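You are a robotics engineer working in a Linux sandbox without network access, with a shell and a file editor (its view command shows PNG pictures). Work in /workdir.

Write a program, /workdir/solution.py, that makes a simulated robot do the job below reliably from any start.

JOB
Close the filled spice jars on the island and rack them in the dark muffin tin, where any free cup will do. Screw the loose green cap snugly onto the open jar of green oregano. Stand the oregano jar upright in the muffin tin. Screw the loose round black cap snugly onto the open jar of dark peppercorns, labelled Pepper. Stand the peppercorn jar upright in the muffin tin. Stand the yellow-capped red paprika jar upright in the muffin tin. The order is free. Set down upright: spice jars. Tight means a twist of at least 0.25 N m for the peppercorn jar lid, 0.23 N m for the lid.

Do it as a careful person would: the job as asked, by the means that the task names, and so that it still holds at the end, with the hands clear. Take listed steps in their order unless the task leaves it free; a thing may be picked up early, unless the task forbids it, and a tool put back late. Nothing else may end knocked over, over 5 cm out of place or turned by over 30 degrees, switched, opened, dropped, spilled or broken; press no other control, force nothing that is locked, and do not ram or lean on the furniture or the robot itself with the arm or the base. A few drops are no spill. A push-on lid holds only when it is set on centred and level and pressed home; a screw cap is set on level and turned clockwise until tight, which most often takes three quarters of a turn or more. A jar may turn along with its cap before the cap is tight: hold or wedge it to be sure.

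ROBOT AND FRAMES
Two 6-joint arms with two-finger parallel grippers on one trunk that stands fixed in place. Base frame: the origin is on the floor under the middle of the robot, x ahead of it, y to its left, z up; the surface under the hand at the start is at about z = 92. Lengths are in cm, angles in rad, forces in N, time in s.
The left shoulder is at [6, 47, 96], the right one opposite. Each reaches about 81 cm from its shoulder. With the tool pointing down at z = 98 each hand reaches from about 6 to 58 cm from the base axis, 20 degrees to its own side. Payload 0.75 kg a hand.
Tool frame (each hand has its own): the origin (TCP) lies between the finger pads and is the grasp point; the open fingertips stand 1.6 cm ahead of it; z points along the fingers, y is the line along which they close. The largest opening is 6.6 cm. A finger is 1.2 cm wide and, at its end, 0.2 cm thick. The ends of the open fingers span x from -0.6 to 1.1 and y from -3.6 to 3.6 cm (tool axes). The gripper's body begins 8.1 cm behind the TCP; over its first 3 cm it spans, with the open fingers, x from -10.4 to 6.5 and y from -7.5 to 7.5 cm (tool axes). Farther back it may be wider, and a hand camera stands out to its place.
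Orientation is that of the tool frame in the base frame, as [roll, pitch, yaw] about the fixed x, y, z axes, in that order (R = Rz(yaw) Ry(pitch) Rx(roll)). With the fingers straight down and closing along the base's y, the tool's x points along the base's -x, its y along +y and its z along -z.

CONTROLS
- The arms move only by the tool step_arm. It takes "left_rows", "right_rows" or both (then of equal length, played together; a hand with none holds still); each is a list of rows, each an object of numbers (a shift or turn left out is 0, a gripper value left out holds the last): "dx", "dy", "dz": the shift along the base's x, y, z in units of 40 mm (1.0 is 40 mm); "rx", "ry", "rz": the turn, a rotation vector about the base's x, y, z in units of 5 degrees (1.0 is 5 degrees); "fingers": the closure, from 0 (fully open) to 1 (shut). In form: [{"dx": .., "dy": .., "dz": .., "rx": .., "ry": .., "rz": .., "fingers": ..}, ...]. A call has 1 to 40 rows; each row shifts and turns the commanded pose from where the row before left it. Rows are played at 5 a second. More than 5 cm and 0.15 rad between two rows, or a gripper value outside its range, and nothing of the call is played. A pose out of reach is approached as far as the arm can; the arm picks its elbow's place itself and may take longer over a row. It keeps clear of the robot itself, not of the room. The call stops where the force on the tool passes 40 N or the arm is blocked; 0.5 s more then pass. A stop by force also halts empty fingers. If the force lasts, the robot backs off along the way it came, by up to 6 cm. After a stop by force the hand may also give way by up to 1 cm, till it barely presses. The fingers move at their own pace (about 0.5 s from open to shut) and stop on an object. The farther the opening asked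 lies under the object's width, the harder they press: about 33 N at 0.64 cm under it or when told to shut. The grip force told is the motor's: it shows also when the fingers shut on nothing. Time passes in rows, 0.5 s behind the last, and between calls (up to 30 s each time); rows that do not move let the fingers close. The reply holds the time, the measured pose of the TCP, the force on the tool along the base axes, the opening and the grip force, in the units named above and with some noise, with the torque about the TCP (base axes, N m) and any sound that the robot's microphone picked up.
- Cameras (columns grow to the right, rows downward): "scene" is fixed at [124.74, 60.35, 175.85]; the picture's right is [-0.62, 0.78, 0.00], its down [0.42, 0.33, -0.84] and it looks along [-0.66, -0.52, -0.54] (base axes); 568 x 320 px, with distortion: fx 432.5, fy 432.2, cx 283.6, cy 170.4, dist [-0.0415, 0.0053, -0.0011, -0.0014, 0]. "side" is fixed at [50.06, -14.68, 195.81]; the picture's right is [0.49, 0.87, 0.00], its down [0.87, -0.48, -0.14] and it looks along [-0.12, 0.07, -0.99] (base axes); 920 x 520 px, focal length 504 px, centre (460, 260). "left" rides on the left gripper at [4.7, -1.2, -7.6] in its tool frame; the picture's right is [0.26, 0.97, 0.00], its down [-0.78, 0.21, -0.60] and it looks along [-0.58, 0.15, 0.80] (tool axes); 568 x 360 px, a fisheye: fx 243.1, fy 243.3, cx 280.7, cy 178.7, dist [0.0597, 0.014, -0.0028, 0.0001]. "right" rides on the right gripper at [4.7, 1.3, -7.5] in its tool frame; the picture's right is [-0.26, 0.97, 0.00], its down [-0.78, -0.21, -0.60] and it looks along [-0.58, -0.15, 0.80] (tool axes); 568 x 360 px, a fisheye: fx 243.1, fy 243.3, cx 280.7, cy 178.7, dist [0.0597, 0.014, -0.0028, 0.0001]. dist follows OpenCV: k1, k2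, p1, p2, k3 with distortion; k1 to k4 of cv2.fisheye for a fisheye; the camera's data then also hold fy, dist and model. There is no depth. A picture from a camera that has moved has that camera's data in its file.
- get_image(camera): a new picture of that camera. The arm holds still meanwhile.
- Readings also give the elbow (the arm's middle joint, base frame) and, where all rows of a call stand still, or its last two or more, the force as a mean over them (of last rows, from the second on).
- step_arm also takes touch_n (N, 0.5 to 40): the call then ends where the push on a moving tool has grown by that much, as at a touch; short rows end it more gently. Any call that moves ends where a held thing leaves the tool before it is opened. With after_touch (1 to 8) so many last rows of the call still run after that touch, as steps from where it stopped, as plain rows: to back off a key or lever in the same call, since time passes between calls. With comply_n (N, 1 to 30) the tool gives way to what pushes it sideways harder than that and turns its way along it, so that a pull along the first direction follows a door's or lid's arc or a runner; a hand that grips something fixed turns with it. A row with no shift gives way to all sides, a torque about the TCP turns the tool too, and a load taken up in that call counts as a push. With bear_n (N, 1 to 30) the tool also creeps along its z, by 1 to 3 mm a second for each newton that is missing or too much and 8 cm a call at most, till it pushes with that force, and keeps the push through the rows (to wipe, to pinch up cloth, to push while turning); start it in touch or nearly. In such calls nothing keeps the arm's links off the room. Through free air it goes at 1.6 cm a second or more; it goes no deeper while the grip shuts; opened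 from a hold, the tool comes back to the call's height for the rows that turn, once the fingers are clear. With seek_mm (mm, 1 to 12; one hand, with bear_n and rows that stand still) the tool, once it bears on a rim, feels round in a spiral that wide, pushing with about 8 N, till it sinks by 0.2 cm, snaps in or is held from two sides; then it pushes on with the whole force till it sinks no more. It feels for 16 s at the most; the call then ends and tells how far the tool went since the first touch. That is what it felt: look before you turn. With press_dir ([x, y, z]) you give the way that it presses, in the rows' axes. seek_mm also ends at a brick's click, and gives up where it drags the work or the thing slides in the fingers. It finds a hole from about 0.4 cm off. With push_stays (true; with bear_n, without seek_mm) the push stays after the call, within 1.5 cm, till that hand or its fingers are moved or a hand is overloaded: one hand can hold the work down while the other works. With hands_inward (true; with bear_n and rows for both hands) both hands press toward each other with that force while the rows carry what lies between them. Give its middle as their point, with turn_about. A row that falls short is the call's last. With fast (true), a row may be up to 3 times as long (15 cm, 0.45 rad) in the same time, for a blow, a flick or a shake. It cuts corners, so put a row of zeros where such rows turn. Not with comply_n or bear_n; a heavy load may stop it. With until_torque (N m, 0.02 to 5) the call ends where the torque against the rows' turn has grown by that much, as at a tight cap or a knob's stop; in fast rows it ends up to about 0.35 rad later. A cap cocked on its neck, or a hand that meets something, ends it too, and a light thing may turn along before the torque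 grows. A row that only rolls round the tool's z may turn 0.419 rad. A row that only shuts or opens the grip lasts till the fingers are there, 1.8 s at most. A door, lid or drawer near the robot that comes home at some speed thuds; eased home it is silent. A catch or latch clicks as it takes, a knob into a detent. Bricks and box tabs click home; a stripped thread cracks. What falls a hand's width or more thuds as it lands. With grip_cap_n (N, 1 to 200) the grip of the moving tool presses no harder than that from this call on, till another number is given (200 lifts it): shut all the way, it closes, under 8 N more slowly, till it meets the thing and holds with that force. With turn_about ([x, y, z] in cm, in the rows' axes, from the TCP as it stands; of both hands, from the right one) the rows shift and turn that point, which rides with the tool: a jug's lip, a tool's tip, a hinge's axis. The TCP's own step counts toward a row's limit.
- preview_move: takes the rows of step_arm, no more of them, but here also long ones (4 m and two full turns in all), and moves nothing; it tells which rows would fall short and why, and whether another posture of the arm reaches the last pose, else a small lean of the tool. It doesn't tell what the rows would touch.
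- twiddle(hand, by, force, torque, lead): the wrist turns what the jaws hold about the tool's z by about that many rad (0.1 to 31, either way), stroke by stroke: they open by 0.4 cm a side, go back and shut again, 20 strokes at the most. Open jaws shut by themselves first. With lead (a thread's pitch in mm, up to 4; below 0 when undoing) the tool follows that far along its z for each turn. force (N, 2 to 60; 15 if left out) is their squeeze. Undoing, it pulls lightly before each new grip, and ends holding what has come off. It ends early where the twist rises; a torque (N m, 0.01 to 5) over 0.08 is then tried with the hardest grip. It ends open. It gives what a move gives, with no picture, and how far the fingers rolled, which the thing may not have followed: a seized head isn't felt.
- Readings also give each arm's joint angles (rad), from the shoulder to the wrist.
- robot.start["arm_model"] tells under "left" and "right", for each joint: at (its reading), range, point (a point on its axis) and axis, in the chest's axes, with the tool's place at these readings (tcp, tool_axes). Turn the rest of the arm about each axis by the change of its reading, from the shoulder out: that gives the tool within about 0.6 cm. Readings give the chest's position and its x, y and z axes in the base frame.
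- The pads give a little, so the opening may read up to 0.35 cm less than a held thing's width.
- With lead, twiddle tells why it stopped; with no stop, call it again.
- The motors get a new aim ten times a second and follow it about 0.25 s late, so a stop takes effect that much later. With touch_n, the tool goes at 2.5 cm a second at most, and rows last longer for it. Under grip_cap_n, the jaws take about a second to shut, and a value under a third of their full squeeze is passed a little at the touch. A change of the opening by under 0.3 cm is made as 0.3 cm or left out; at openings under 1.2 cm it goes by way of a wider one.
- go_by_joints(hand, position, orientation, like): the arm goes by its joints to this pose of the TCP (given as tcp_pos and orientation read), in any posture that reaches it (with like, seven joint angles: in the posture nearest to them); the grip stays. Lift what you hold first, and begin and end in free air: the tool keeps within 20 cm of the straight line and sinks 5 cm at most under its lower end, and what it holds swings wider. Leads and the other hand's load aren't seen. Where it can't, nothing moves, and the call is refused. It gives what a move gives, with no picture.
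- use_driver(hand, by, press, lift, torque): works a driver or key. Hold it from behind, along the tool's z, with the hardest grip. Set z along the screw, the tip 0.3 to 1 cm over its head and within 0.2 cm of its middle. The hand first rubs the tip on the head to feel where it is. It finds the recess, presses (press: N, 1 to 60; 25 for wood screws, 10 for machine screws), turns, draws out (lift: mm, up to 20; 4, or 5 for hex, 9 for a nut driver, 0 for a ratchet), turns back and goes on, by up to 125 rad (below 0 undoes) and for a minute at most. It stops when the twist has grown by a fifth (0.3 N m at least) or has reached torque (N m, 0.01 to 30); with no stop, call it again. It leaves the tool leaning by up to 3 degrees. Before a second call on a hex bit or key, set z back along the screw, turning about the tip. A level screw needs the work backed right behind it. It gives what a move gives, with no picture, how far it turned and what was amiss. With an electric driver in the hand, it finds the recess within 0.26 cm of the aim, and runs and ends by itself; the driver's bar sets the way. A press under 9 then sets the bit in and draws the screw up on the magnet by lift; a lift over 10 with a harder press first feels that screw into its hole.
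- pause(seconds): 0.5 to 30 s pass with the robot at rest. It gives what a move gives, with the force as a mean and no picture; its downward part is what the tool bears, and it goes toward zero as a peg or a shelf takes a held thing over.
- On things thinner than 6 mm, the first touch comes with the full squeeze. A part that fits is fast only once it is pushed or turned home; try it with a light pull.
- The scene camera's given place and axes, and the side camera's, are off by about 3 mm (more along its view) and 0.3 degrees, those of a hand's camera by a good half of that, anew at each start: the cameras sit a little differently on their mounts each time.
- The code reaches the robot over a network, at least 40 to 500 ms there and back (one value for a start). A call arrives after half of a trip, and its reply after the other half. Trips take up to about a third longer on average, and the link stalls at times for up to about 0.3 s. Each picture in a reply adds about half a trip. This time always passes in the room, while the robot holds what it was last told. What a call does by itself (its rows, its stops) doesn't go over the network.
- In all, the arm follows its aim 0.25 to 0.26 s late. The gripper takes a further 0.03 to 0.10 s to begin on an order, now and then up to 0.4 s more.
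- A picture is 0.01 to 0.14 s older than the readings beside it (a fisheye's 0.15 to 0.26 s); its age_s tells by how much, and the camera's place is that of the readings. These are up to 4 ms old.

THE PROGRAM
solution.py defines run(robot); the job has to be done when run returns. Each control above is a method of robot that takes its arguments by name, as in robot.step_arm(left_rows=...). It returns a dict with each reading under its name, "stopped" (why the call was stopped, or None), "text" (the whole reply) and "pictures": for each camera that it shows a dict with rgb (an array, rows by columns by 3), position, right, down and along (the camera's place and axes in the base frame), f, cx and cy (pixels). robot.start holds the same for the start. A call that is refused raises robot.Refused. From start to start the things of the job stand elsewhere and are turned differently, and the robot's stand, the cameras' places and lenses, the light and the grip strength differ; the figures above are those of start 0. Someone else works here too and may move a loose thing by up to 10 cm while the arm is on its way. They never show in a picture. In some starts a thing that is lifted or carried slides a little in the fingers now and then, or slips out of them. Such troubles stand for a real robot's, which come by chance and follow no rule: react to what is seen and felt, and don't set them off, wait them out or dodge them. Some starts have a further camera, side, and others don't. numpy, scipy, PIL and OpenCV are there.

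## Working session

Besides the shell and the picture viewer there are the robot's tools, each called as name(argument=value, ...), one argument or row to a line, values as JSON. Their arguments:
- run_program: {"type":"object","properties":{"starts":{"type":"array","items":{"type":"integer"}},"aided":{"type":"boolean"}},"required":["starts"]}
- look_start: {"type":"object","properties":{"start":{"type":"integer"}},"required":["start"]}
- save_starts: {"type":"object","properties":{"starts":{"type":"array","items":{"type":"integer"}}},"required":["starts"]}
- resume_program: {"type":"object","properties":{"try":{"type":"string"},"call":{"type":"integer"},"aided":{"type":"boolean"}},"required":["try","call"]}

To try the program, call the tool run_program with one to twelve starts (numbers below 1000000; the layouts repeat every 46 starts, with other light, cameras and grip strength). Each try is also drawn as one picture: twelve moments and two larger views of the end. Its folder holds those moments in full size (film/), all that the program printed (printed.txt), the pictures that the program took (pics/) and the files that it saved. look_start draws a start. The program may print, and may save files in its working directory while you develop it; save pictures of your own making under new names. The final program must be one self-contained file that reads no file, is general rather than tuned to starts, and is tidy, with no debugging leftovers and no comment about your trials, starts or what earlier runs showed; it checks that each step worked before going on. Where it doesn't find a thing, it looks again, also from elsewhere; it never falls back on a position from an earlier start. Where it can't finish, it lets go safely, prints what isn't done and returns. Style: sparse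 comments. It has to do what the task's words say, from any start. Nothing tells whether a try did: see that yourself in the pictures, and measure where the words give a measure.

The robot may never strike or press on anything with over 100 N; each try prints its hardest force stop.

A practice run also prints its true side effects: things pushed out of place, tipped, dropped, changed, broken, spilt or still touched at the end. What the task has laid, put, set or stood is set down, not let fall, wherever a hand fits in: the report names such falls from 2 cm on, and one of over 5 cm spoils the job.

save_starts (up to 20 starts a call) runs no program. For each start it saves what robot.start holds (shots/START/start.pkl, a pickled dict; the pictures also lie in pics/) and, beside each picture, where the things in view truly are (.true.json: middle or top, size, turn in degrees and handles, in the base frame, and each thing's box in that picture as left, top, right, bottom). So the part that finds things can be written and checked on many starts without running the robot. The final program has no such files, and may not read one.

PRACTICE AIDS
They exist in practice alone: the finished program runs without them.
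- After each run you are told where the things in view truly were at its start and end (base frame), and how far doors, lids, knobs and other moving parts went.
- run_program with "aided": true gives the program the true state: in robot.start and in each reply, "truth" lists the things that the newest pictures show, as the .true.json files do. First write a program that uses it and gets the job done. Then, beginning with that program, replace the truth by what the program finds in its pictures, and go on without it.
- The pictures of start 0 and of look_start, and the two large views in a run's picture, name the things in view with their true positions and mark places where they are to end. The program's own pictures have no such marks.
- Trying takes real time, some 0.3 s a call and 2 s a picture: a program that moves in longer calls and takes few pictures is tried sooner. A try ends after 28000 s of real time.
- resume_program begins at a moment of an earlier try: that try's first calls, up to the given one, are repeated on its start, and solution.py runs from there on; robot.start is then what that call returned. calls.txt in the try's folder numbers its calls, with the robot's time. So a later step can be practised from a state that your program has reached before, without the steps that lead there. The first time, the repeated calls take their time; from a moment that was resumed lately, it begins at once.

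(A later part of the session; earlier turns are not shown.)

View /tmp/m1.png

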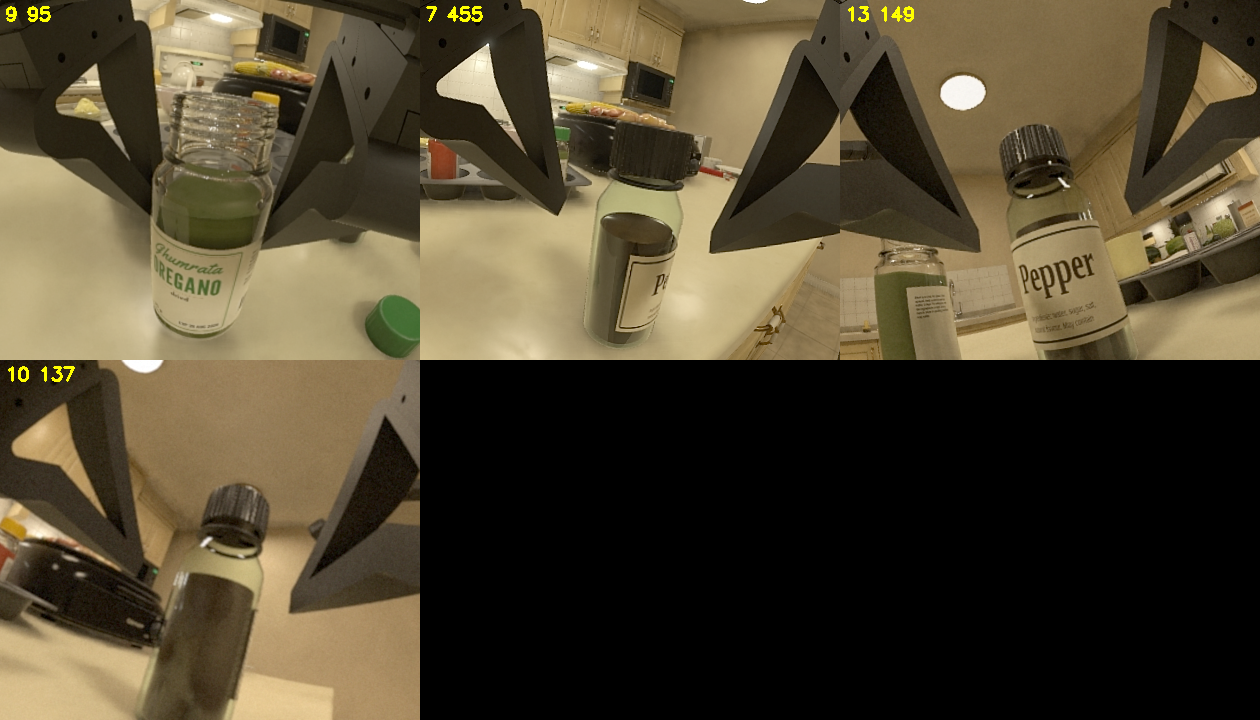

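```bash
cd /workdir; ls dev dev/src; wc -l dev/src/*; ls runs | tail -30
```

```text
dev:
build.sh
cam.py
e1.py
e2.py
e3.py
e4.py
e5.py
e6.py
ed.py
errfit.py
events.py
fing.py
fing2.py
grip.py
lag.py
lag2.py
lib0.py
lib1.py
logger.py
m1.png
m2.png
mlog.py
mont.py
plot.py
replay.py
sol.py
src
src_v1
summ.py
summ2.py
t_a.py
t_cal.py
t_chroma.py
t_cls.py
t_cmd.py
t_crop.py
t_dbg.py
t_det.py
t_dry.py
t_ext.py
t_fit.py
t_geo.py
t_load.py
t_mask.py
t_pep.py
t_route.py
t_seat.py
t_show.py
t_tin.py
t_x.py
tin1.py
tinfit.py
trace.py
x_a.py
x_b.py
x_c.py
x_look.py
x_seat.py
x_survey.py

dev/src:
1_base.py
2_arm.py
3_view.py
4_tin.py
5_things.py
6_world.py
7_plan.py
8_eyes.py
9_job.py
   73 dev/src/1_base.py
  197 dev/src/2_arm.py
  153 dev/src/3_view.py
  143 dev/src/4_tin.py
  197 dev/src/5_things.py
  161 dev/src/6_world.py
  234 dev/src/7_plan.py
  227 dev/src/8_eyes.py
  303 dev/src/9_job.py
 1688 total
012_start21
012_start22
012_start31
012_start39
013_start0
013_start12
013_start21
013_start5
014_start0
015_start0
016_start0
017_start0
018_start0
019_start1
019_start2
019_start3
019_start6
019_start7
019_start9
020_start3
021_start3
022_start1
022_start10
022_start11
022_start13
022_start2
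022_start6
022_start7
022_start9
023_start11
```

```bash
cd /workdir/dev/src; cat 1_base* 2_arm*
```

```text
"""Caps the two open spice jars and racks all three jars in the muffin tin. Lengths in cm, angles in rad."""
import copy
import itertools
from dataclasses import dataclass, replace

import cv2
import numpy as np
from scipy import ndimage
from scipy.optimize import least_squares
from scipy.spatial import distance
from scipy.spatial.transform import Rotation

DEG = np.pi / 180
UP = np.array([0, 0, 1.])
DOWN = 90 * DEG
TABLE = 92.0


class Trouble(Exception):
    """A step did not work out."""


def rot(v):
    return Rotation.from_rotvec(v).as_matrix()


def rotvec(R):
    return Rotation.from_matrix(R).as_rotvec()


def rz(a):
    c, s = np.cos(a), np.sin(a)
    return np.array([[c, -s, 0], [s, c, 0], [0, 0, 1]])


def ry(a):
    c, s = np.cos(a), np.sin(a)
    return np.array([[c, 0, s], [0, 1, 0], [-s, 0, c]])


def wrap(a):
    return (a + np.pi) % (2 * np.pi) - np.pi


def norm(v):
    return np.linalg.norm(v, axis=-1)


def unit(v):
    return v / (norm(v)[..., None] + 1e-12)


def at(xy, z):
    return np.array([xy[0], xy[1], z], float)


def circle(n):
    a = np.arange(n) * 2 * np.pi / n
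    return np.stack([np.cos(a), np.sin(a), 0 * a], 1)


def aim(heading, pitch, roll=0.0):
    """Tool axes for fingers that point along the heading, pitched below the horizon."""
    return rz(heading) @ ry(np.pi / 2 + pitch) @ rz(roll)


def sample(image, uv):
    uv = np.asarray(uv, np.float32)
    flat = uv.reshape(-1, uv.shape[-2], 2)
    out = cv2.remap(image, flat, None, cv2.INTER_LINEAR, borderMode=cv2.BORDER_REPLICATE)
    return out.reshape(uv.shape[:-1] + image.shape[2:])


# ---------------------------------------------------------------- arms

# Joints: waist, shoulder, elbow, forearm roll, wrist pitch, tool roll.
JOINT_LOW = np.array([-3.0, -1.75, 0.55, -3.0, -1.75, -2.95])
JOINT_HIGH = np.array([3.0, 1.17, 2.95, 3.0, 2.15, 2.95])
PLAY = np.array([.002, .016, .006, .002, .004, .002])  # lag of a joint behind its aim, from friction
STIFFNESS = np.array([150, 130, 330, np.inf, 70, np.inf])  # N m per rad


def split(row):
    """A row in as many equal parts as its length calls for."""
    shift, turn = (norm(np.array([row.get(kind + axis, 0) for axis in "xyz"])) for kind in "dr")
    n = int(max(shift / 1.2, turn / 1.68)) + 1
    return [{name: value / n for name, value in row.items()}] * n


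class Link:
    """The robot's calls, with the newest readings."""

    def __init__(self, robot):
        self.robot = robot
        self.last = robot.start

    def call(self, name, **args):
        try:
            reply = getattr(self.robot, name)(**args)
        except self.robot.Refused as why:
            raise Trouble(f"{name} was refused: {why}")
        if "left_tcp_pos" in reply:
            self.last = reply
        return reply


class Arm:
    def __init__(self, link, name):
        self.link, self.name = link, name
        model = link.last["arm_model"][name]
        points = np.array(model["point"])
        upper = points[3] - points[1]
        self.shoulder = points[1] + link.last["chest position"]
        self.lengths = norm(np.array([upper, points[5] - points[3], model["tcp"] - points[5]]))
        self.bend = np.arctan2(upper @ np.cross(model["axis"][1], UP), upper[2]) - model["at"][1]
        g = np.sign(model["axis"][0][2])
        self.signs = np.array([g, 1, 1, g, 1, g])
        self.side = np.sign(self.shoulder[1])
        self.zero = np.zeros(6)  # true minus read joint angles
        self.play = np.zeros(6)
        self.load = None

    def read(self, what):
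        return np.array(self.link.last[f"{self.name}_{what}"], float)

    def opening(self):
        return float(self.read("opening"))

    def force(self):
        return self.read("mean force" if f"{self.name}_mean force" in self.link.last else "ft_force")

    def joints(self):
        return self.read("joint angles")[[0, 1, 3, 4, 5, 6]] * self.signs + self.zero

    def chain(self, q):
        """Elbow, wrist, TCP and tool axes."""
        waist = rz(q[0])
        elbow = self.shoulder + waist @ ry(q[1] + self.bend)[:, 2] * self.lengths[0]
        fore = waist @ ry(q[1] + q[2])
        wrist = elbow + fore[:, 2] * self.lengths[1]
        R = fore @ rz(q[3]) @ ry(q[4]) @ rz(q[5])
        return elbow, wrist, wrist + R[:, 2] * self.lengths[2], R

    def pose(self, q=None):
        return self.chain(self.joints() if q is None else q)[2:]

    def solve(self, p, R):
        """Joint angles for a pose, with the forearm rolled least."""
        a, b, c = self.lengths
        w = p - R[:, 2] * c - self.shoulder
        d = np.clip(norm(w), 1, a + b - .01)
        q0 = np.arctan2(w[1], w[0])
        q1 = np.arccos(w[2] / norm(w)) - np.arccos((a * a + d * d - b * b) / (2 * a * d)) - self.bend
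        q2 = np.arccos((d * d - a * a - b * b) / (2 * a * b)) + self.bend
        M = (rz(q0) @ ry(q1 + q2)).T @ R
        q3 = np.arctan(M[1, 2] * M[0, 2] / (M[0, 2] ** 2 + 1e-6))
        M = rz(-q3) @ M
        return np.array([q0, q1, q2, q3, np.arctan2(M[0, 2], M[2, 2]), np.arctan2(M[1, 0], M[1, 1])])

    @staticmethod
    def allows(q, slack=0.0):
        return bool(np.all(q > JOINT_LOW - slack * np.eye(6)[2]) and np.all(q < JOINT_HIGH))

    def heading(self, p):
        return np.arctan2(p[1] - self.shoulder[1], p[0] - self.shoulder[0])

    def reach(self, p):
        return norm(np.asarray(p)[..., :2] - self.shoulder[:2])

    def polar(self, heading, radius, z):
        return at(self.shoulder[:2] + radius * np.array([np.cos(heading), np.sin(heading)]), z)

    def slack(self, limit=1):
        """How far the motors' aim lies from the joints, judged by the torque they spend."""
        q = self.joints()
        elbow, wrist, _, _ = self.chain(q)
        F, across = self.force() / 100, rz(q[0])[:, 1]
        about_shoulder = np.cross(wrist - self.shoulder, F)
        pitch_axis = (rz(q[0]) @ ry(q[1] + q[2]) @ rz(q[3]))[:, 1]
        torque = np.array([about_shoulder[2], about_shoulder @ across - .35, np.cross(wrist - elbow, F) @ across,
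                           0, self.read("moment") @ pitch_axis, 0])
        return np.where(np.isfinite(STIFFNESS), np.clip(-torque / STIFFNESS, -limit * PLAY, limit * PLAY), self.play)

    def send(self, rows, **options):
        rows = [part for row in rows for part in split(row)]
        for i in range(0, len(rows), 40):
            reply = self.link.call("step_arm", **{f"{self.name}_rows": rows[i:i + 40]}, **options)
            if reply["stopped"]:
                return reply["stopped"]
        return None

    def row(self, q0, q1):
        (a, A), (b, B) = self.pose(q0 - self.zero), self.pose(q1 - self.zero)
        values = [*(b - a) / 4, *rotvec(B @ A.T) / (5 * DEG)]
        return dict(zip(("dx", "dy", "dz", "rx", "ry", "rz"), map(float, values)))

    def follow(self, path, **options):
        """Plays joint waypoints, leading each joint by its play."""
        self.play = self.slack()
        q, rows = path[0], []
        for ahead in path[1:]:
            before = q + self.play
            self.play = np.clip(self.play + np.where(abs(ahead - q) > .0015, np.sign(ahead - q), 0), -PLAY, PLAY)
            q = ahead
            rows.append(self.row(before, q + self.play))
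        return self.send(rows, **options)

    def line(self, start, end, step=2.0):
        (a, A), (b, B) = start, end
        turn = rotvec(B @ A.T)
        n = int(max(1, np.ceil(norm(b - a) / step), np.ceil(norm(turn) / .125)))
        return [self.solve(a + (b - a) * t, rot(turn * t) @ A) for t in np.linspace(0, 1, n + 1)]

    def arc(self, q0, q1, bulge=(0, 0), step=3.0):
        """Poses on an arc round the shoulder, whose middle is pushed aside by the bulge."""
        ends = np.array([[self.heading(p), self.reach(p), p[2]] for p, _ in (self.pose(q0), self.pose(q1))])

        def waypoint(t):
            return (self.polar(*ends[0] + t * (ends[1] - ends[0])) + at(bulge, 0) * np.sin(np.pi * t),
                    self.pose(q0 + t * (q1 - q0))[1])

        poses = [waypoint(t) for t in np.linspace(0, 1, 5)]
        n = 4 * max(max(norm(b - a) / step, norm(rotvec(B @ A.T)) / .11) for (a, A), (b, B) in zip(poses, poses[1:]))
        return [waypoint(t) for t in np.linspace(0, 1, int(n) + 2)]

    def through(self, poses, step=3.0):
        return [self.solve(*poses[0])] + [q for pair in zip(poses, poses[1:]) for q in self.line(*pair, 1.2 * step)[1:]]

    def swing_to(self, q):
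        self.follow(self.through(self.arc(self.joints(), q)))

    def drawn_in(self, p, R):
        """The pose itself, or if it is beyond an easy reach, the same drawn in towards the shoulder."""
        w = p - R[:, 2] * self.lengths[2] - self.shoulder
        excess = norm(w[:2]) - np.sqrt(max(58.6 ** 2 - w[2] ** 2, 0))
        return p - max(excess, 0) * at(unit(w[:2]), 0), R

    def rest(self):
        heading = self.side * 25 * DEG
        return self.polar(heading, 25, TABLE + 24), aim(heading, DOWN)

    def park(self):
        self.swing_to(self.solve(*self.rest()))

    def move(self, p, R, step=2.0, **options):
        return self.follow(self.line(self.pose(), (p, R), step), **options)

    def settle(self, p, R, within=.13, tries=7):
        for _ in range(tries):
            a, A = self.pose()
            if norm((p - a) * [1, 1, .5]) < within and norm(rotvec(R @ A.T)) < 4 * within * DEG:
                return
            self.move(p, R)

    def roll(self, angle, step, **options):
        """Turns the tool about its own axis."""
        turn = self.pose(self.joints() - self.zero)[1][:, 2] * step / (5 * DEG)
        return self.send([dict(zip(("rx", "ry", "rz"), map(float, turn)))] * round(angle / step), **options)

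    def relax(self):
        """Brings the aim back to where the arm is, so that it neither creeps nor presses."""
        q = self.joints()
        self.send([self.row(q + self.slack(4), q), {}])
        self.play[:] = 0

    def fingers(self, closure, **options):
        self.send([{"fingers": float(closure)}, {}], **options)
        return self.opening()
```

```bash
cd /workdir/dev/src; cat 3_view* 4_tin*
```

```text
# ---------------------------------------------------------------- pictures

FINGER_HULLS = (
    np.array([(x, y, 1.65) for x in (-.2, .95) for y in (0, .25)]
             + [(x, y, -4.8) for x in (-1.5, 2.7) for y in (0, 3.2)]),
    np.array([(x, y, z) for x in (-2, 2.7) for y in (0, 3.5) for z in (-4.6, -10)]),
)


class Camera:
    """A camera and its errors: six joint zeros if it rides on an arm, then a turn and a shift on its mount."""

    def __init__(self, name, arm=None):
        self.name, self.arm = name, arm
        self.errors = np.zeros(12)
        self.counter_shade = None
        self.spread = (np.r_[np.array([1.7, .5, .5, 3, 3, 4, .2, .2, .2]) * DEG, .13, .13, .22] if arm
                       else np.r_[np.zeros(6), np.full(3, .3 * DEG), np.full(3, .35)])


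class View:
    """One picture with its lens, its place and the parts that the robot hides."""

    def __init__(self, picture, camera):
        self.camera, arm = camera, camera.arm
        self.log = np.log(picture["rgb"].astype(np.float32) + 6)
        self.grey = np.ascontiguousarray(self.log.mean(2))
        self.colours = None
        self.focal = np.array([picture["f"], picture.get("fy", picture["f"])])
        self.centre = np.array([picture["cx"], picture["cy"]])
        self.fisheye = picture.get("model") == "fisheye"
        self.dist = np.array(picture.get("dist", [0] * 5), float)
        u, _, v = np.linalg.svd(np.column_stack([picture["right"], picture["down"], picture["along"]]))
        self.joints = arm.joints() - arm.zero if arm else np.zeros(6)
        p, R = self.carrier(self.joints)
        self.mount = (picture["position"] - p) @ R, R.T @ u @ v
        self.recalibrate()
        self.hidden = np.ones(self.grey.shape, np.uint8)
        self.hidden[3:-3, 3:-3] = 0
        if arm:
            self.hide_fingers(arm)

    def carrier(self, q):
        return self.camera.arm.pose(q) if self.camera.arm else (np.zeros(3), np.eye(3))

    def placed(self, errors, q=None):
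        p, R = self.carrier(self.joints + errors[:6] if q is None else q)
        return p + R @ (self.mount[0] + errors[9:]), R @ rot(errors[6:9]) @ self.mount[1]

    def recalibrate(self):
        self.pos, self.R = self.placed(self.camera.errors)

    def project(self, points, pos=None, R=None):
        q = (points - (self.pos if pos is None else pos)) @ (self.R if R is None else R)
        x, y, z = np.moveaxis(q, -1, 0)
        k = self.dist
        if self.fisheye:
            r = np.hypot(x, y) + 1e-9
            t = np.arctan2(r, z)
            s = np.minimum(t * t, 2.5)
            m = t * (1 + s * (k[0] + s * (k[1] + s * (k[2] + s * k[3])))) / r
            u, v = x * m, y * m
        else:
            z = np.maximum(z, 1e-3)
            x, y = np.clip(x / z, -1.5, 1.5), np.clip(y / z, -1.5, 1.5)
            s = x * x + y * y
            m = 1 + s * (k[0] + s * (k[1] + s * k[4]))
            u = x * m + 2 * k[2] * x * y + k[3] * (s + 2 * x * x)
            v = y * m + k[2] * (s + 2 * y * y) + 2 * k[3] * x * y
        return np.stack([u, v], -1) * self.focal + self.centre

    def sees(self, uv):
        pixel = np.clip(uv + .5, 0, np.array(self.hidden.shape[::-1]) - 1).astype(int)
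        return self.hidden[pixel[..., 1], pixel[..., 0]] == 0

    def hide(self, corners, margin=1):
        """Masks the convex body with these corners."""
        t = np.linspace(0, 1, 7)[:, None, None, None]
        points = (corners[:, None] * t + corners[None] * (1 - t)).reshape(-1, 3)
        points = points[unit(points - self.pos) @ self.R[:, 2] > .1]
        if len(points):
            hull = cv2.convexHull(self.project(points).astype(np.int32))
            cv2.fillConvexPoly(self.hidden, hull, 1)
            cv2.polylines(self.hidden, [hull], True, 1, 2 * margin + 1)

    def without(self, bodies):
        view = copy.copy(self)
        view.hidden = self.hidden.copy()
        for body in bodies:
            view.hide(body.corners())
        return view

    def hide_fingers(self, arm):
        p, R = arm.pose()
        for hull, side in itertools.product(FINGER_HULLS, (-1, 1)):
            self.hide(p + ((hull + [0, arm.opening() / 2, 0]) * [1, side, 1]) @ R.T, 5)
        rows, columns = np.indices(self.hidden.shape)
        self.hidden[np.hypot(columns - self.centre[0], rows - self.centre[1]) > 1.12 * self.focal[0]] = 1

    def hide_arm(self, arm):
        elbow, wrist, p, R = arm.chain(arm.joints())
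        cube = np.array(list(itertools.product((-1, 1), repeat=3)))
        base = arm.shoulder - 8 * UP
        for a, b in ((base, arm.shoulder), (arm.shoulder, elbow), (elbow, wrist), (wrist, p - 10 * R[:, 2])):
            self.hide(np.vstack([a + 4.5 * cube, b + 4.5 * cube]))
        wide = arm.opening() / 2
        self.hide(p + np.vstack([cube * [1, wide + .5, 0] + [0, 0, 1.6], cube * [2.7, 7.6, 2.7] - [0, 0, 7.8]]) @ R.T)
        self.hide(p + (cube * [9, 2.4, 3.4] - [2.5, 0, 11]) @ R.T)

    def outline(self, points, tangents, outward, pos=None, R=None):
        """Pixels of edge points and the edges' outward normals in the picture."""
        uv = self.project(points, pos, R)
        along = unit(self.project(points + .02 * tangents, pos, R) - uv)
        normal = along[..., ::-1] * [1, -1]
        flip = np.sign(((self.project(points + .02 * outward, pos, R) - uv) * normal).sum(-1))
        return uv, normal * flip[..., None]

    def find_edges(self, image, uv, normal, reach, least):
        """Nearest strong rise of the image along each normal: its pixel, and whether there is one."""
        t = np.arange(-reach - 1, reach + 1.01, .25)
        profile = sample(image, uv[:, None] + t[:, None] * normal[:, None])
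        rise, t = profile[:, 4:] - profile[:, :-4], t[2:-2]
        k = (rise * np.exp(-.35 * (t / reach) ** 2)).argmax(1)
        found = uv + t[k][:, None] * normal
        return found, (rise[np.arange(len(k)), k] > least) & (k > 0) & (k < len(t) - 1) & self.sees(found)


def slopes(image, blur, scale):
    """Gradient of a picture, saturated so that weak and strong edges count alike."""
    smooth = cv2.GaussianBlur(image, (0, 0), blur)
    g = np.dstack([cv2.Sobel(smooth, cv2.CV_32F, 1, 0), cv2.Sobel(smooth, cv2.CV_32F, 0, 1)]) / 8
    return (g / (norm(g)[..., None] + scale)).astype(np.float32)


class Grid:
    """Cells on a level plane; rows run along x, columns along y."""

    def __init__(self, low, high, cell):
        self.low, self.cell = np.array(low, float), cell
        self.xy = np.stack(np.meshgrid(*[np.arange(a, b, cell) for a, b in zip(low, high)], indexing="ij"), -1)

    def plane(self, z):
        return np.dstack([self.xy, np.full(self.xy.shape[:2], z)])

    def best(self, score):
        k = np.unravel_index(score.argmax(), score.shape)
        return self.xy[k], float(score[k])

    def lookup(self, values, points):
        k = np.round((points[..., :2] - self.low) / self.cell).astype(int)
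        return values[np.clip(k[..., 0], 0, values.shape[0] - 1), np.clip(k[..., 1], 0, values.shape[1] - 1)]


# ---------------------------------------------------------------- the tin

TIN_HALF = np.array([17.5, 13.25])
TIN_TOP = TABLE + 3.3
CUP_FLOOR = TABLE + .45
CUP_RADIUS = 3.5
CUPS = np.array([(8.02 * i, 8.32 * j, 0) for i in (-1.5, -.5, .5, 1.5) for j in (-1, 0, 1)])


@dataclass
class Tin:
    x: float
    y: float
    yaw: float

    @property
    def xy(self):
        return np.array([self.x, self.y])

    def place(self, local):
        return local @ rz(self.yaw).T + [self.x, self.y, TIN_TOP]

    def edges(self):
        """Points on the cups' rims and the outline, their tangents, and normals towards the lighter side."""
        points, normals = [(CUPS[:, None] + CUP_RADIUS * circle(24)).reshape(-1, 3)], [np.tile(circle(24), (12, 1))]
        for out in circle(4):
            side = np.cross(UP, out)
            half = abs(side[:2]) @ TIN_HALF - 3.3
            points.append(out * (abs(out[:2]) @ TIN_HALF) + np.linspace(-half, half, 22)[:, None] * side)
            normals.append(np.tile(out, (22, 1)))
        normals = np.vstack(normals) @ rz(self.yaw).T
        return self.place(np.vstack(points)), np.cross(UP, normals), normals

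    def distance(self, points):
        """Level distance from the outline, negative within."""
        d = abs((points[..., :2] - self.xy) @ rz(self.yaw)[:2, :2]) - TIN_HALF
        return norm(np.maximum(d, 0)) + np.minimum(d.max(-1), 0)

    def corners(self):
        return self.place(np.array(list(itertools.product(*[(-h, h) for h in TIN_HALF], (-3.3, 0)))))


def search_tin(views, low=(20, -85), high=(115, 85), blur=1.2):
    """Best match of the tin's edges in the views, with its score from 0 to 1."""
    grid = Grid(low, high, .5)
    total, count = 0, 0
    for view in views:
        uv = view.project(grid.plane(TIN_TOP))
        seen = cv2.erode(view.sees(uv).astype(np.uint8), np.ones((3, 3)))[..., None]
        total = total + slopes(sample(view.grey, uv), blur, .02)[..., ::-1] * seen
        count = count + seen
    field = (total / np.maximum(count, 1)).astype(np.float32)
    best = None, -1
    for yaw in np.arange(0, 180, 2) * DEG:
        points, _, normals = Tin(0, 0, yaw).edges()
        kernel = np.zeros((91, 91, 2), np.float32)
        np.add.at(kernel, tuple(np.round(points[:, :2] / grid.cell + 45).astype(int).T), normals[:, :2] / len(points))
        xy, score = grid.best(sum(cv2.filter2D(field[..., k], -1, kernel[..., k], borderType=cv2.BORDER_CONSTANT)
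                                  for k in (0, 1)))
        if score > best[1]:
            best = Tin(*xy, yaw), score
    return best


def turn_to_tin(view, tin):
    """Camera axes that bring the tin's edges onto the picture's, for a hand that is not yet calibrated."""
    points, tangents, outward = (part[::2] for part in tin.edges())
    field = slopes(view.grey, 2, .015) * (view.hidden == 0)[..., None]
    normal = view.outline(points, tangents, outward)[1]
    steps, best = np.arange(-12, 12.1, .8) * DEG, (-np.inf, None)
    for roll in np.arange(-12, 12.1, 2) * DEG:
        turns = view.R @ rot([(a, b, roll) for a in steps for b in steps])
        scores = (sample(field, view.project(points[None], R=turns)) * normal).sum((1, 2))
        best = max(best, (scores.max(), turns[scores.argmax()]), key=lambda pair: pair[0])
    return best[1]


def match_tin(view, tin, R):
    """The tin's edge pixels in a hand view: which of its points, where, and their normals."""
    points, tangents, outward = tin.edges()
    pos, image = view.pos, cv2.GaussianBlur(view.grey, (0, 0), .7)
    for reach in (7, 5, 4, 3, 2, 2):
        uv, normal = view.outline(points, tangents, outward, pos, R)
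        found, good = view.find_edges(image, uv, normal, reach, .025)
        if good.sum() < 50:
            return None

        def misfit(x):
            gap = view.project(points[good], pos + x[3:], rot(x[:3]) @ R) - found[good]
            return np.r_[(gap * normal[good]).sum(1), .15 * (pos + x[3:] - view.pos)]

        fit = least_squares(misfit, np.zeros(6), loss="cauchy", f_scale=.4)
        pos, R = pos + fit.x[3:], rot(fit.x[:3]) @ R
    if np.median(abs(fit.fun)) > .4 or good.sum() < .6 * view.sees(uv).sum():
        return None
    return good, found[good], normal[good]


def refit_tin(view, tin):
    """The tin as this calibrated view has it, or None if it is not about there."""
    match = match_tin(view, tin, view.R)
    if match is None:
        return None
    good, found, normal = match

    def moved(x):
        return Tin(tin.x + x[0], tin.y + x[1], tin.yaw + x[2] * DEG)

    def misfit(x):
        return np.r_[((view.project(moved(x).edges()[0][good] + x[3] * UP) - found) * normal).sum(1), 3 * x[3]]

    return moved(least_squares(misfit, np.zeros(4), loss="soft_l1", f_scale=.5).x)


def calibrate(matches, tin):
    """Fits the cameras' errors and the tin's place to the tin's edges. Returns the tin and each view's misfit."""
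    cameras = list(dict.fromkeys(view.camera for view, _ in matches))

    def unpack(x):
        errors = {camera: part * camera.spread for camera, part in zip(cameras, x[3:].reshape(-1, 12))}
        return Tin(tin.x + x[0], tin.y + x[1], tin.yaw + x[2] * DEG), errors

    def gaps(x):
        moved, errors = unpack(x)
        points = moved.edges()[0]
        return [((view.project(points[good], *view.placed(errors[view.camera])) - found) * normal).sum(1)
                for view, (good, found, normal) in matches]

    def cost(x, scale):
        gap = np.concatenate(gaps(x)) / scale
        return np.r_[scale * np.sign(gap) * np.sqrt(np.log1p(gap * gap)), x[:3] / 2, 1.5 * x[3:]]

    x = np.zeros(3 + 12 * len(cameras))
    for scale in (8, 1.5, .4):
        x = least_squares(cost, x, args=(scale,), ftol=1e-4).x
    fitted, errors = unpack(x)
    for camera in cameras:
        camera.errors = errors[camera]
        if camera.arm:
            camera.arm.zero = camera.errors[:6]
    return fitted, [float(np.median(abs(gap))) for gap in gaps(x)]
```

```bash
cd /workdir/dev/src; cat 5_things* 6_world*
```

```text
# ---------------------------------------------------------------- jars and caps

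FAR, ALL, NEAR = -1, 0, 1
CAP_RADIUS = 1.95
# Mixes of log RGB that are low on a thing of that colour and high around it.
CHANNELS = {"green": (1.2, -1.2, 0), "yellow": (0, -1, 1), "olive": (1.5, -2.5, 1), "red": (-1, 1, 0),
            "grey": (.33, .34, .33), "dark": (.14, .14, .14)}


@dataclass(frozen=True)
class Ring:
    """A level, round edge, of which the far half, the near half or all is seen from above."""
    channel: str
    radius: float
    height: float
    half: int
    lighter: int = 1  # outside or inside
    tube: float = 0  # radius of its cross-section

    def edge(self, eye):
        out, flip = circle(36), 1 if self.half == NEAR or eye[2] > self.height else -1
        out = out[flip * self.half * (out @ eye - self.radius) >= 0]
        points, tangents = out * self.radius + self.height * UP, np.cross(UP, out)
        lighter = flip * self.lighter * unit(np.cross(tangents, eye - points))
        return points + self.tube * lighter, tangents, lighter


@dataclass(frozen=True)
class Flanks:
    """The two sides of a cylinder."""
    channel: str
    radius: float
    low: float
    high: float

    def edge(self, eye):
        gap = norm(eye[:2])
        heights = np.arange(self.low, self.high, .35 / np.clip(2 * gap / norm(eye), .1, 1))[:99 * (gap > 1.5 * self.radius)]
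        angles = np.arctan2(eye[1], eye[0]) + np.array([-1, 1]) * np.arccos(min(1, self.radius / gap))
        out = np.repeat(np.c_[np.cos(angles), np.sin(angles), 0 * angles], len(heights), 0)
        return out * self.radius + np.tile(heights, 2)[:, None] * UP, UP + 0 * out, out


def cap_shape(colour, low, high):
    radius = 1.94 if colour == "dark" else 1.87
    return Ring(colour, radius, high - .08, FAR), Ring(colour, radius, low, NEAR), Flanks(colour, radius, low + .2, high - .2)


def spice_shape(colour):
    """Label, foot and sides of a short jar that is filled with a coloured spice."""
    return (Ring(colour, 2.15, 5.78, NEAR), Ring("grey", 2.15, 5.78, NEAR), Ring(colour, 2.05, .1, NEAR),
            Flanks(colour, 2.1, 5.8, 7.4), Flanks("grey", 2.15, 5.8, 7.4))


@dataclass(eq=False)
class Thing:
    name: str
    radius: float
    height: float
    grip_height: float
    marks: tuple  # colours along its axis: (colour, height)
    top: tuple  # edges
    body: tuple = ()
    xy: np.ndarray = None
    base: float = TABLE

    @property
    def shape(self):
        return self.body + self.top

    def foot(self):
        return at(self.xy, self.base)

    def grip_point(self):
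        return at(self.xy, self.base + self.grip_height)

    def corners(self):
        ring = 1.1 * self.radius * circle(8)
        return self.foot() + np.vstack([ring, ring + self.height * UP])


@dataclass(eq=False)
class Jar(Thing):
    cap: Thing = None
    closed_height: float = 0
    mouth: tuple = ()  # its edges as seen from straight above
    offered: bool = False  # its cap has been brought to its neck
    capped: bool = False
    tight: bool = False
    cup: int = None

    def __post_init__(self):
        self.when_open = self.height, self.top, self.marks

    @property
    def racked(self):
        return self.cup is not None

    def wear_cap(self, height):
        colour = self.cap.top[0].channel
        self.capped, self.height = True, height
        self.top, self.marks = cap_shape(colour, height - self.cap.height, height), ((colour, height - .7),)

    def lose_cap(self):
        self.capped, (self.height, self.top, self.marks) = False, self.when_open


def make_things():
    green = Thing("green cap", CAP_RADIUS, 1.8, 2.1, (("green", 1.2),), cap_shape("green", 0, 1.8))
    black = Thing("black cap", CAP_RADIUS, 2.2, 2.3, (("dark", 1.4),), cap_shape("dark", 0, 2.2))
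    paprika = Jar("paprika jar", 2.15, 10.3, 6.2, (("yellow", 9.7), ("warm", 7)), cap_shape("yellow", 8.45, 10.3),
                  spice_shape("red"), capped=True, tight=True)
    oregano = Jar("oregano jar", 2.15, 10.0, 6.2, (("olive", 5), ("olive", 6.2)),
                  (Flanks("grey", 1.72, 8.6, 9.8), Ring("grey", 1.42, 10, ALL, -1)), spice_shape("olive"),
                  cap=green, closed_height=10.3, mouth=(Ring("olive", 1.33, 8.1, ALL), Ring("grey", 1.33, 8.1, ALL)))
    outside, inside = Ring("dark", 1.8, 10.05, ALL, 1, .14), Ring("dark", 1.8, 10.05, ALL, -1, .14)
    pepper = Jar("peppercorn jar", 2.3, 12.3, 6.6, (("dark", 6.5), ("dark", 7.5)), (outside, inside),
                 (Flanks("dark", 2.03, 6.5, 7.6),), cap=black, closed_height=12.55,
                 mouth=(outside, replace(inside, half=FAR), Ring("dark", 2.05, 7.5, NEAR)))
    return [paprika, oregano, pepper], [green, black]


def ramp(x, low, high):
    return np.clip((x - low) / (high - low), 0, 1)


def classify(view, counter_points, covering):
    """Soft colour classes of a picture, judged against the counter's own colour there."""
    uv = view.project(counter_points)
    seen = view.without(covering).sees(uv)
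    if seen.sum() >= 40:
        near = np.argsort(norm(counter_points[seen] - view.pos))[:max(200, seen.sum() // 2)]
        shades = sample(view.log, uv[seen][near])
        view.camera.counter_shade = np.median(shades[shades[:, 1] >= np.median(shades[:, 1])], 0)
    if view.camera.counter_shade is None:
        return
    rel = cv2.GaussianBlur(view.log, (0, 0), .6) - view.camera.counter_shade
    u, v, light = rel[..., 0] - rel[..., 1], rel[..., 2] - rel[..., 1], rel[..., 1]
    green, red = ramp(-u, .18, .33), ramp(u, .27, .45)
    yellow = ramp(-v, .4, .7) * ramp(u, .03, .1) * ramp(light, -.85, -.55)
    olive = ramp(-v, .1, .28) * ramp(-u, 0, .06) * (1 - green)
    view.colours = {"green": green, "yellow": yellow, "warm": np.maximum(red, yellow), "olive": olive,
                    "dark": ramp(-light, .6, 1) * (1 - red) * (1 - green) * (1 - olive),
                    "counter": ramp(light, -.6, -.35) * ramp(-abs(u), -.1, -.06) * ramp(-abs(v), -.3, -.2)}


def vote(views, thing, grid, tin, others):
    """For each cell, how well the views show the thing's colours there, and the weight of those that can tell."""
    total, weight = 0, 0
    for view in views:
        if view.colours is None:
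            continue
        for colour, height in thing.marks:
            points = grid.plane(thing.base + height)
            uv = view.project(points)
            seen = view.without([*others, tin] if colour == "dark" else others).sees(uv).astype(np.float32)
            shade = sample(view.colours[colour], uv)
            across = unit(np.cross(UP, points - view.pos))
            beside = [sample(view.colours[colour], view.project(points + side * 3.3 * across)) for side in (-1, 1)]
            inner = cv2.GaussianBlur(shade, (0, 0), .6 / grid.cell)
            w = cv2.erode(seen, np.ones((3, 3))) * np.minimum(1, 60 / norm(points - view.pos))
            total, weight = total + w * inner * (1 - beside[0]) * (1 - beside[1]), weight + w
    return total / (weight + .3), weight / len(thing.marks)


def shows(view, thing, foot):
    """How well the view shows the thing's colours at that place, or None if it cannot tell."""
    points = np.vstack([foot + height * UP + .6 * circle(6) for _, height in thing.marks])
    uv = view.project(points)
    if view.colours is None or view.sees(uv).mean() < .7:
        return None
    shades = [sample(view.colours[colour], part) for (colour, _), part in zip(thing.marks, uv.reshape(-1, 6, 2))]
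    return float(np.mean(shades))


def fit_shape(view, shape, foot, axes=np.eye(3), ways=np.eye(3)[:2], reach=2.1):
    """Shifts the shape along the two ways onto the picture's edges. Returns its foot and the fit from 0 to 1."""
    images = {part.channel: view.log @ np.array(CHANNELS[part.channel], np.float32) for part in shape}
    pixel = norm(foot - view.pos) / view.focal[0]
    for span, step, blur in ((reach, .15, max(1.2, .1 / pixel)), (.3, .05, 1), (.06, .015, 1)):
        fields = {channel: slopes(image, blur, .05 / blur) for channel, image in images.items()}
        line = np.arange(-span, span + 1e-6, step)
        shifts = np.array(list(itertools.product(line, line))) @ ways
        total, count, whole = 0, 0, 0
        for part in shape:
            points, tangents, lighter = (v @ axes.T for v in part.edge((view.pos - foot) @ axes))
            if len(points):
                normal = view.outline(foot + points, tangents, lighter)[1]
                uv = view.project(foot + points + shifts[:, None])
                seen = view.sees(uv)
                total += ((sample(fields[part.channel], uv) * normal).sum(2) * seen).sum(1)
                count, whole = count + seen.sum(1), whole + len(points)
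        scores = total / np.maximum(count, .7 * whole)
        foot = foot + shifts[scores.argmax()]
    return foot, float(scores.max())


# ---------------------------------------------------------------- free space

OPEN = 6.6
BULGES = np.vstack([[0, 0]] + [radius * circle(8)[:, :2] for radius in (7, 3.5, 12)])


def box(xs, ys, zs):
    return np.array(list(itertools.product(xs, ys, zs)), float)


FINGER = np.vstack([box((-.15 - .25 * d, .9 + .28 * d), (0, .2 + .46 * d), (1.6 - d,)) for d in np.arange(0, 6.6, 1.3)]
                   + [box((-2.5, 2.7), (3.3,), (-7,))])
BODY = np.vstack([box((-2, 2), np.linspace(-7.6, 7.6, 7), (-7.8, -10.5)), box((4.3, 6.3), (-2.3, 2.3), (-7.6, -9.8)),
                  *[box((x,), (-2.1, 2.1), (z,)) for x, z in ((-10.2, -9.7), (-11.3, -12), (-6.3, -11.4), (-7.5, -14.2))]])


@dataclass
class Load:
    """A held thing, with its foot and its axis in the tool frame."""
    thing: Thing
    foot: np.ndarray
    axis: np.ndarray
    arm: Arm
    pitch: float

    def placed(self):
        """Its foot and its axes in the base frame."""
        p, R = self.arm.pose()
        across = unit(np.cross(self.axis, [1, 0, 0]) if abs(self.axis[0]) < .9 else np.cross(self.axis, UP))
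        return p + R @ self.foot, R @ np.column_stack([np.cross(across, self.axis), across, self.axis])

    def corners(self):
        foot, axes = self.placed()
        return foot + (self.thing.corners() - self.thing.foot()) @ axes.T


def arm_points(arm, q, opening=OPEN, load=None):
    """Points that cover the hand, the forearm and the load, each with a level and an upright radius."""
    elbow, wrist, p, R = arm.chain(q)
    finger = FINGER + [0, opening / 2, 0]
    hand = p + np.vstack([finger, finger * [1, -1, 1], BODY]) @ R.T
    tube = np.vstack([np.linspace(p - 11.5 * R[:, 2], wrist, 4), np.linspace(wrist, elbow, 9)[1:]])
    parts = [np.c_[hand, np.zeros((len(hand), 2))], np.c_[tube, np.full((len(tube), 2), 3.3)]]
    if load:
        axis = p + np.linspace(load.foot, load.foot + load.axis * load.thing.height, 3) @ R.T
        parts.append(np.c_[axis, np.tile([load.thing.radius, 0], (3, 1))])
    return np.vstack(parts)


class Counter:
    """The counter top as the views show it: how much room there is at each place, and what else stands on it."""

    def __init__(self, views, tin, things=()):
        self.grid = grid = Grid((12, -90), (100, 90), 1)
        points = grid.plane(TABLE)
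        gap = tin.distance(points)
        total, weight, known = 0, 0, gap < 4
        for view in views:
            if view.colours:
                uv, ray = view.project(points), view.pos - points
                seen = view.without([tin, *things]).sees(uv)
                w = seen * unit(ray)[..., 2] ** 2 * np.minimum(1, 60 / norm(ray))
                total, weight = total + w * sample(view.colours["counter"], uv), weight + w
        for thing in things:
            known |= norm(grid.xy - thing.xy) < 6
        bare = ndimage.binary_opening(known | (total > .55 * weight) & (weight > .05), iterations=2)
        labels = ndimage.label(bare)[0]
        bare = labels == grid.lookup(labels, tin.xy)
        top = cv2.fillConvexPoly(np.zeros(bare.shape, np.uint8), cv2.convexHull(cv2.findNonZero(bare.astype(np.uint8))), 1)
        self.inside = ndimage.distance_transform_edt(top)
        foreign = ndimage.binary_opening(~bare & (self.inside > 4) & (weight > .3), iterations=3)
        self.foreign = ndimage.distance_transform_edt(~foreign) if foreign.any() else np.full(bare.shape, 99.)
        self.room = ndimage.distance_transform_edt(ndimage.binary_closing(bare, iterations=2))
        self.points = points[bare & ~known][::3]


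class World:
    """What is known of the scene, and the room that it leaves the arms."""

    def __init__(self, arms):
        self.arms, self.tin, self.counter = arms, None, None
        self.jars, self.caps = make_things()

    def loads(self):
        return [arm.load for arm in self.arms if arm.load]

    def loose(self):
        """The things that belong on the counter for now."""
        held = [load.thing for load in self.loads()]
        things = [jar for jar in self.jars if not jar.racked] + [jar.cap for jar in self.jars if not jar.capped]
        return [thing for thing in things if thing not in held]

    def standing(self):
        return [thing for thing in self.loose() if thing.xy is not None] + [jar for jar in self.jars if jar.racked]

    def move_tin(self, tin):
        self.tin = tin
        for jar in self.jars:
            if jar.racked:
                jar.xy = tin.place(CUPS[jar.cup])[:2]

    def other(self, arm):
        return self.arms[arm is self.arms[0]]

    def posts(self, skip=(), target=None):
        """The standing things as rows of x, y, radius and top; the open fingers may come closer to their target."""
        things = [thing for thing in self.standing() if thing not in skip]
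        return np.array([[*t.xy, t.radius - .8 * (t is target), t.base + t.height] for t in things]).reshape(-1, 4)

    def gaps(self, points, posts):
        """The level and the upright gap from each point to the counter, the tin, foreign things and each post."""
        level = np.column_stack([np.full(len(points), -9.), self.tin.distance(points),
                                 self.counter.grid.lookup(self.counter.foreign, points) + 1,
                                 distance.cdist(points[:, :2], posts[:, :2]) - posts[:, 2]])
        tops = np.r_[TABLE - 1.2, TIN_TOP - .6, TABLE + 14, posts[:, 3]]
        return level - points[:, 3:4], points[:, 2:3] - points[:, 4:] - tops

    def clearance(self, points, posts):
        return np.maximum(*self.gaps(points, posts)).min()

    def ways(self, arm, start, goal, posts, load=None, bulges=BULGES):
        """Ways between two sets of joint angles, with their costs. A jar is kept low; all else rises out of the way."""
        opening, low = 2 * load.thing.radius if load else OPEN, load is not None and isinstance(load.thing, Jar)
        ends = [self.clearance(arm_points(arm, q, opening, load), posts) - .3 for q in (start, goal)]
        for bulge in bulges:
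            poses = arm.arc(start, goal, bulge, 1.6 if low else 3)
            poses[1:-1] = [arm.drawn_in(*pose) for pose in poses[1:-1]]
            p = np.array([point for point, _ in poses])
            run = np.r_[0, np.cumsum(norm(np.diff(p[:, :2], axis=0)))]
            margins = np.minimum(1.8, np.minimum(ends[0] + .2 * run, ends[1] + .2 * (run[-1] - run)))
            z = p[:, 2].copy()
            for k in range(1, len(p) - 1):
                level, upright = self.gaps(arm_points(arm, arm.solve(*poses[k]), opening, load), posts)
                least = p[k, 2] + margins[k] + .8 - upright[level < margins[k]].min()
                z[k] = max(least, min(p[0, 2], p[-1, 2]) if low else TABLE + 16 if run[-1] > 25 else p[k, 2])
            z = np.max(z - 1.3 * abs(run - run[:, None]), axis=1)
            lifted = [arm.drawn_in(at(point, height), R) for (point, R), height in zip(poses, z)]
            poses = poses[:1] + lifted[int(z[0] < p[0, 2] + .5):len(z) - int(z[-1] < p[-1, 2] + .5)] + poses[-1:]
            path = arm.through(poses, 1.6 if low else 3)
            if all(arm.allows(q, .12) for q in path[1:]) and abs(np.diff(path, axis=0))[1:].max(initial=0) < .6:
                over_tin = ramp(-self.tin.distance(p), -2, 0)
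                off_counter = ramp(-self.counter.grid.lookup(self.counter.inside, p), -4, 0)
                risk = np.mean(.5 * (z - z.min()) + 2 * over_tin + 12 * off_counter) if low else 0
                rise = z.max() - max(p[0, 2], p[-1, 2])
                yield run[-1] * (1 + risk) + (8 if low else 1) * rise, rise, path

    def route(self, arm, goal, target=None):
        """The best free way to these joint angles."""
        other = self.other(arm)
        theirs = arm_points(other, other.joints(), other.opening(), other.load)
        posts = np.vstack([self.posts(target=target), np.c_[theirs[:, [0, 1, 3]], theirs[:, 2] + theirs[:, 4]]])
        best = None
        for way in self.ways(arm, arm.joints(), goal, posts, arm.load):
            best = min(best or way, way, key=lambda way: way[0])
            if not arm.load and best[1] < 1:
                break
        if best is None:
            raise Trouble(f"no free way for the {arm.name} arm")
        return best[2]
```

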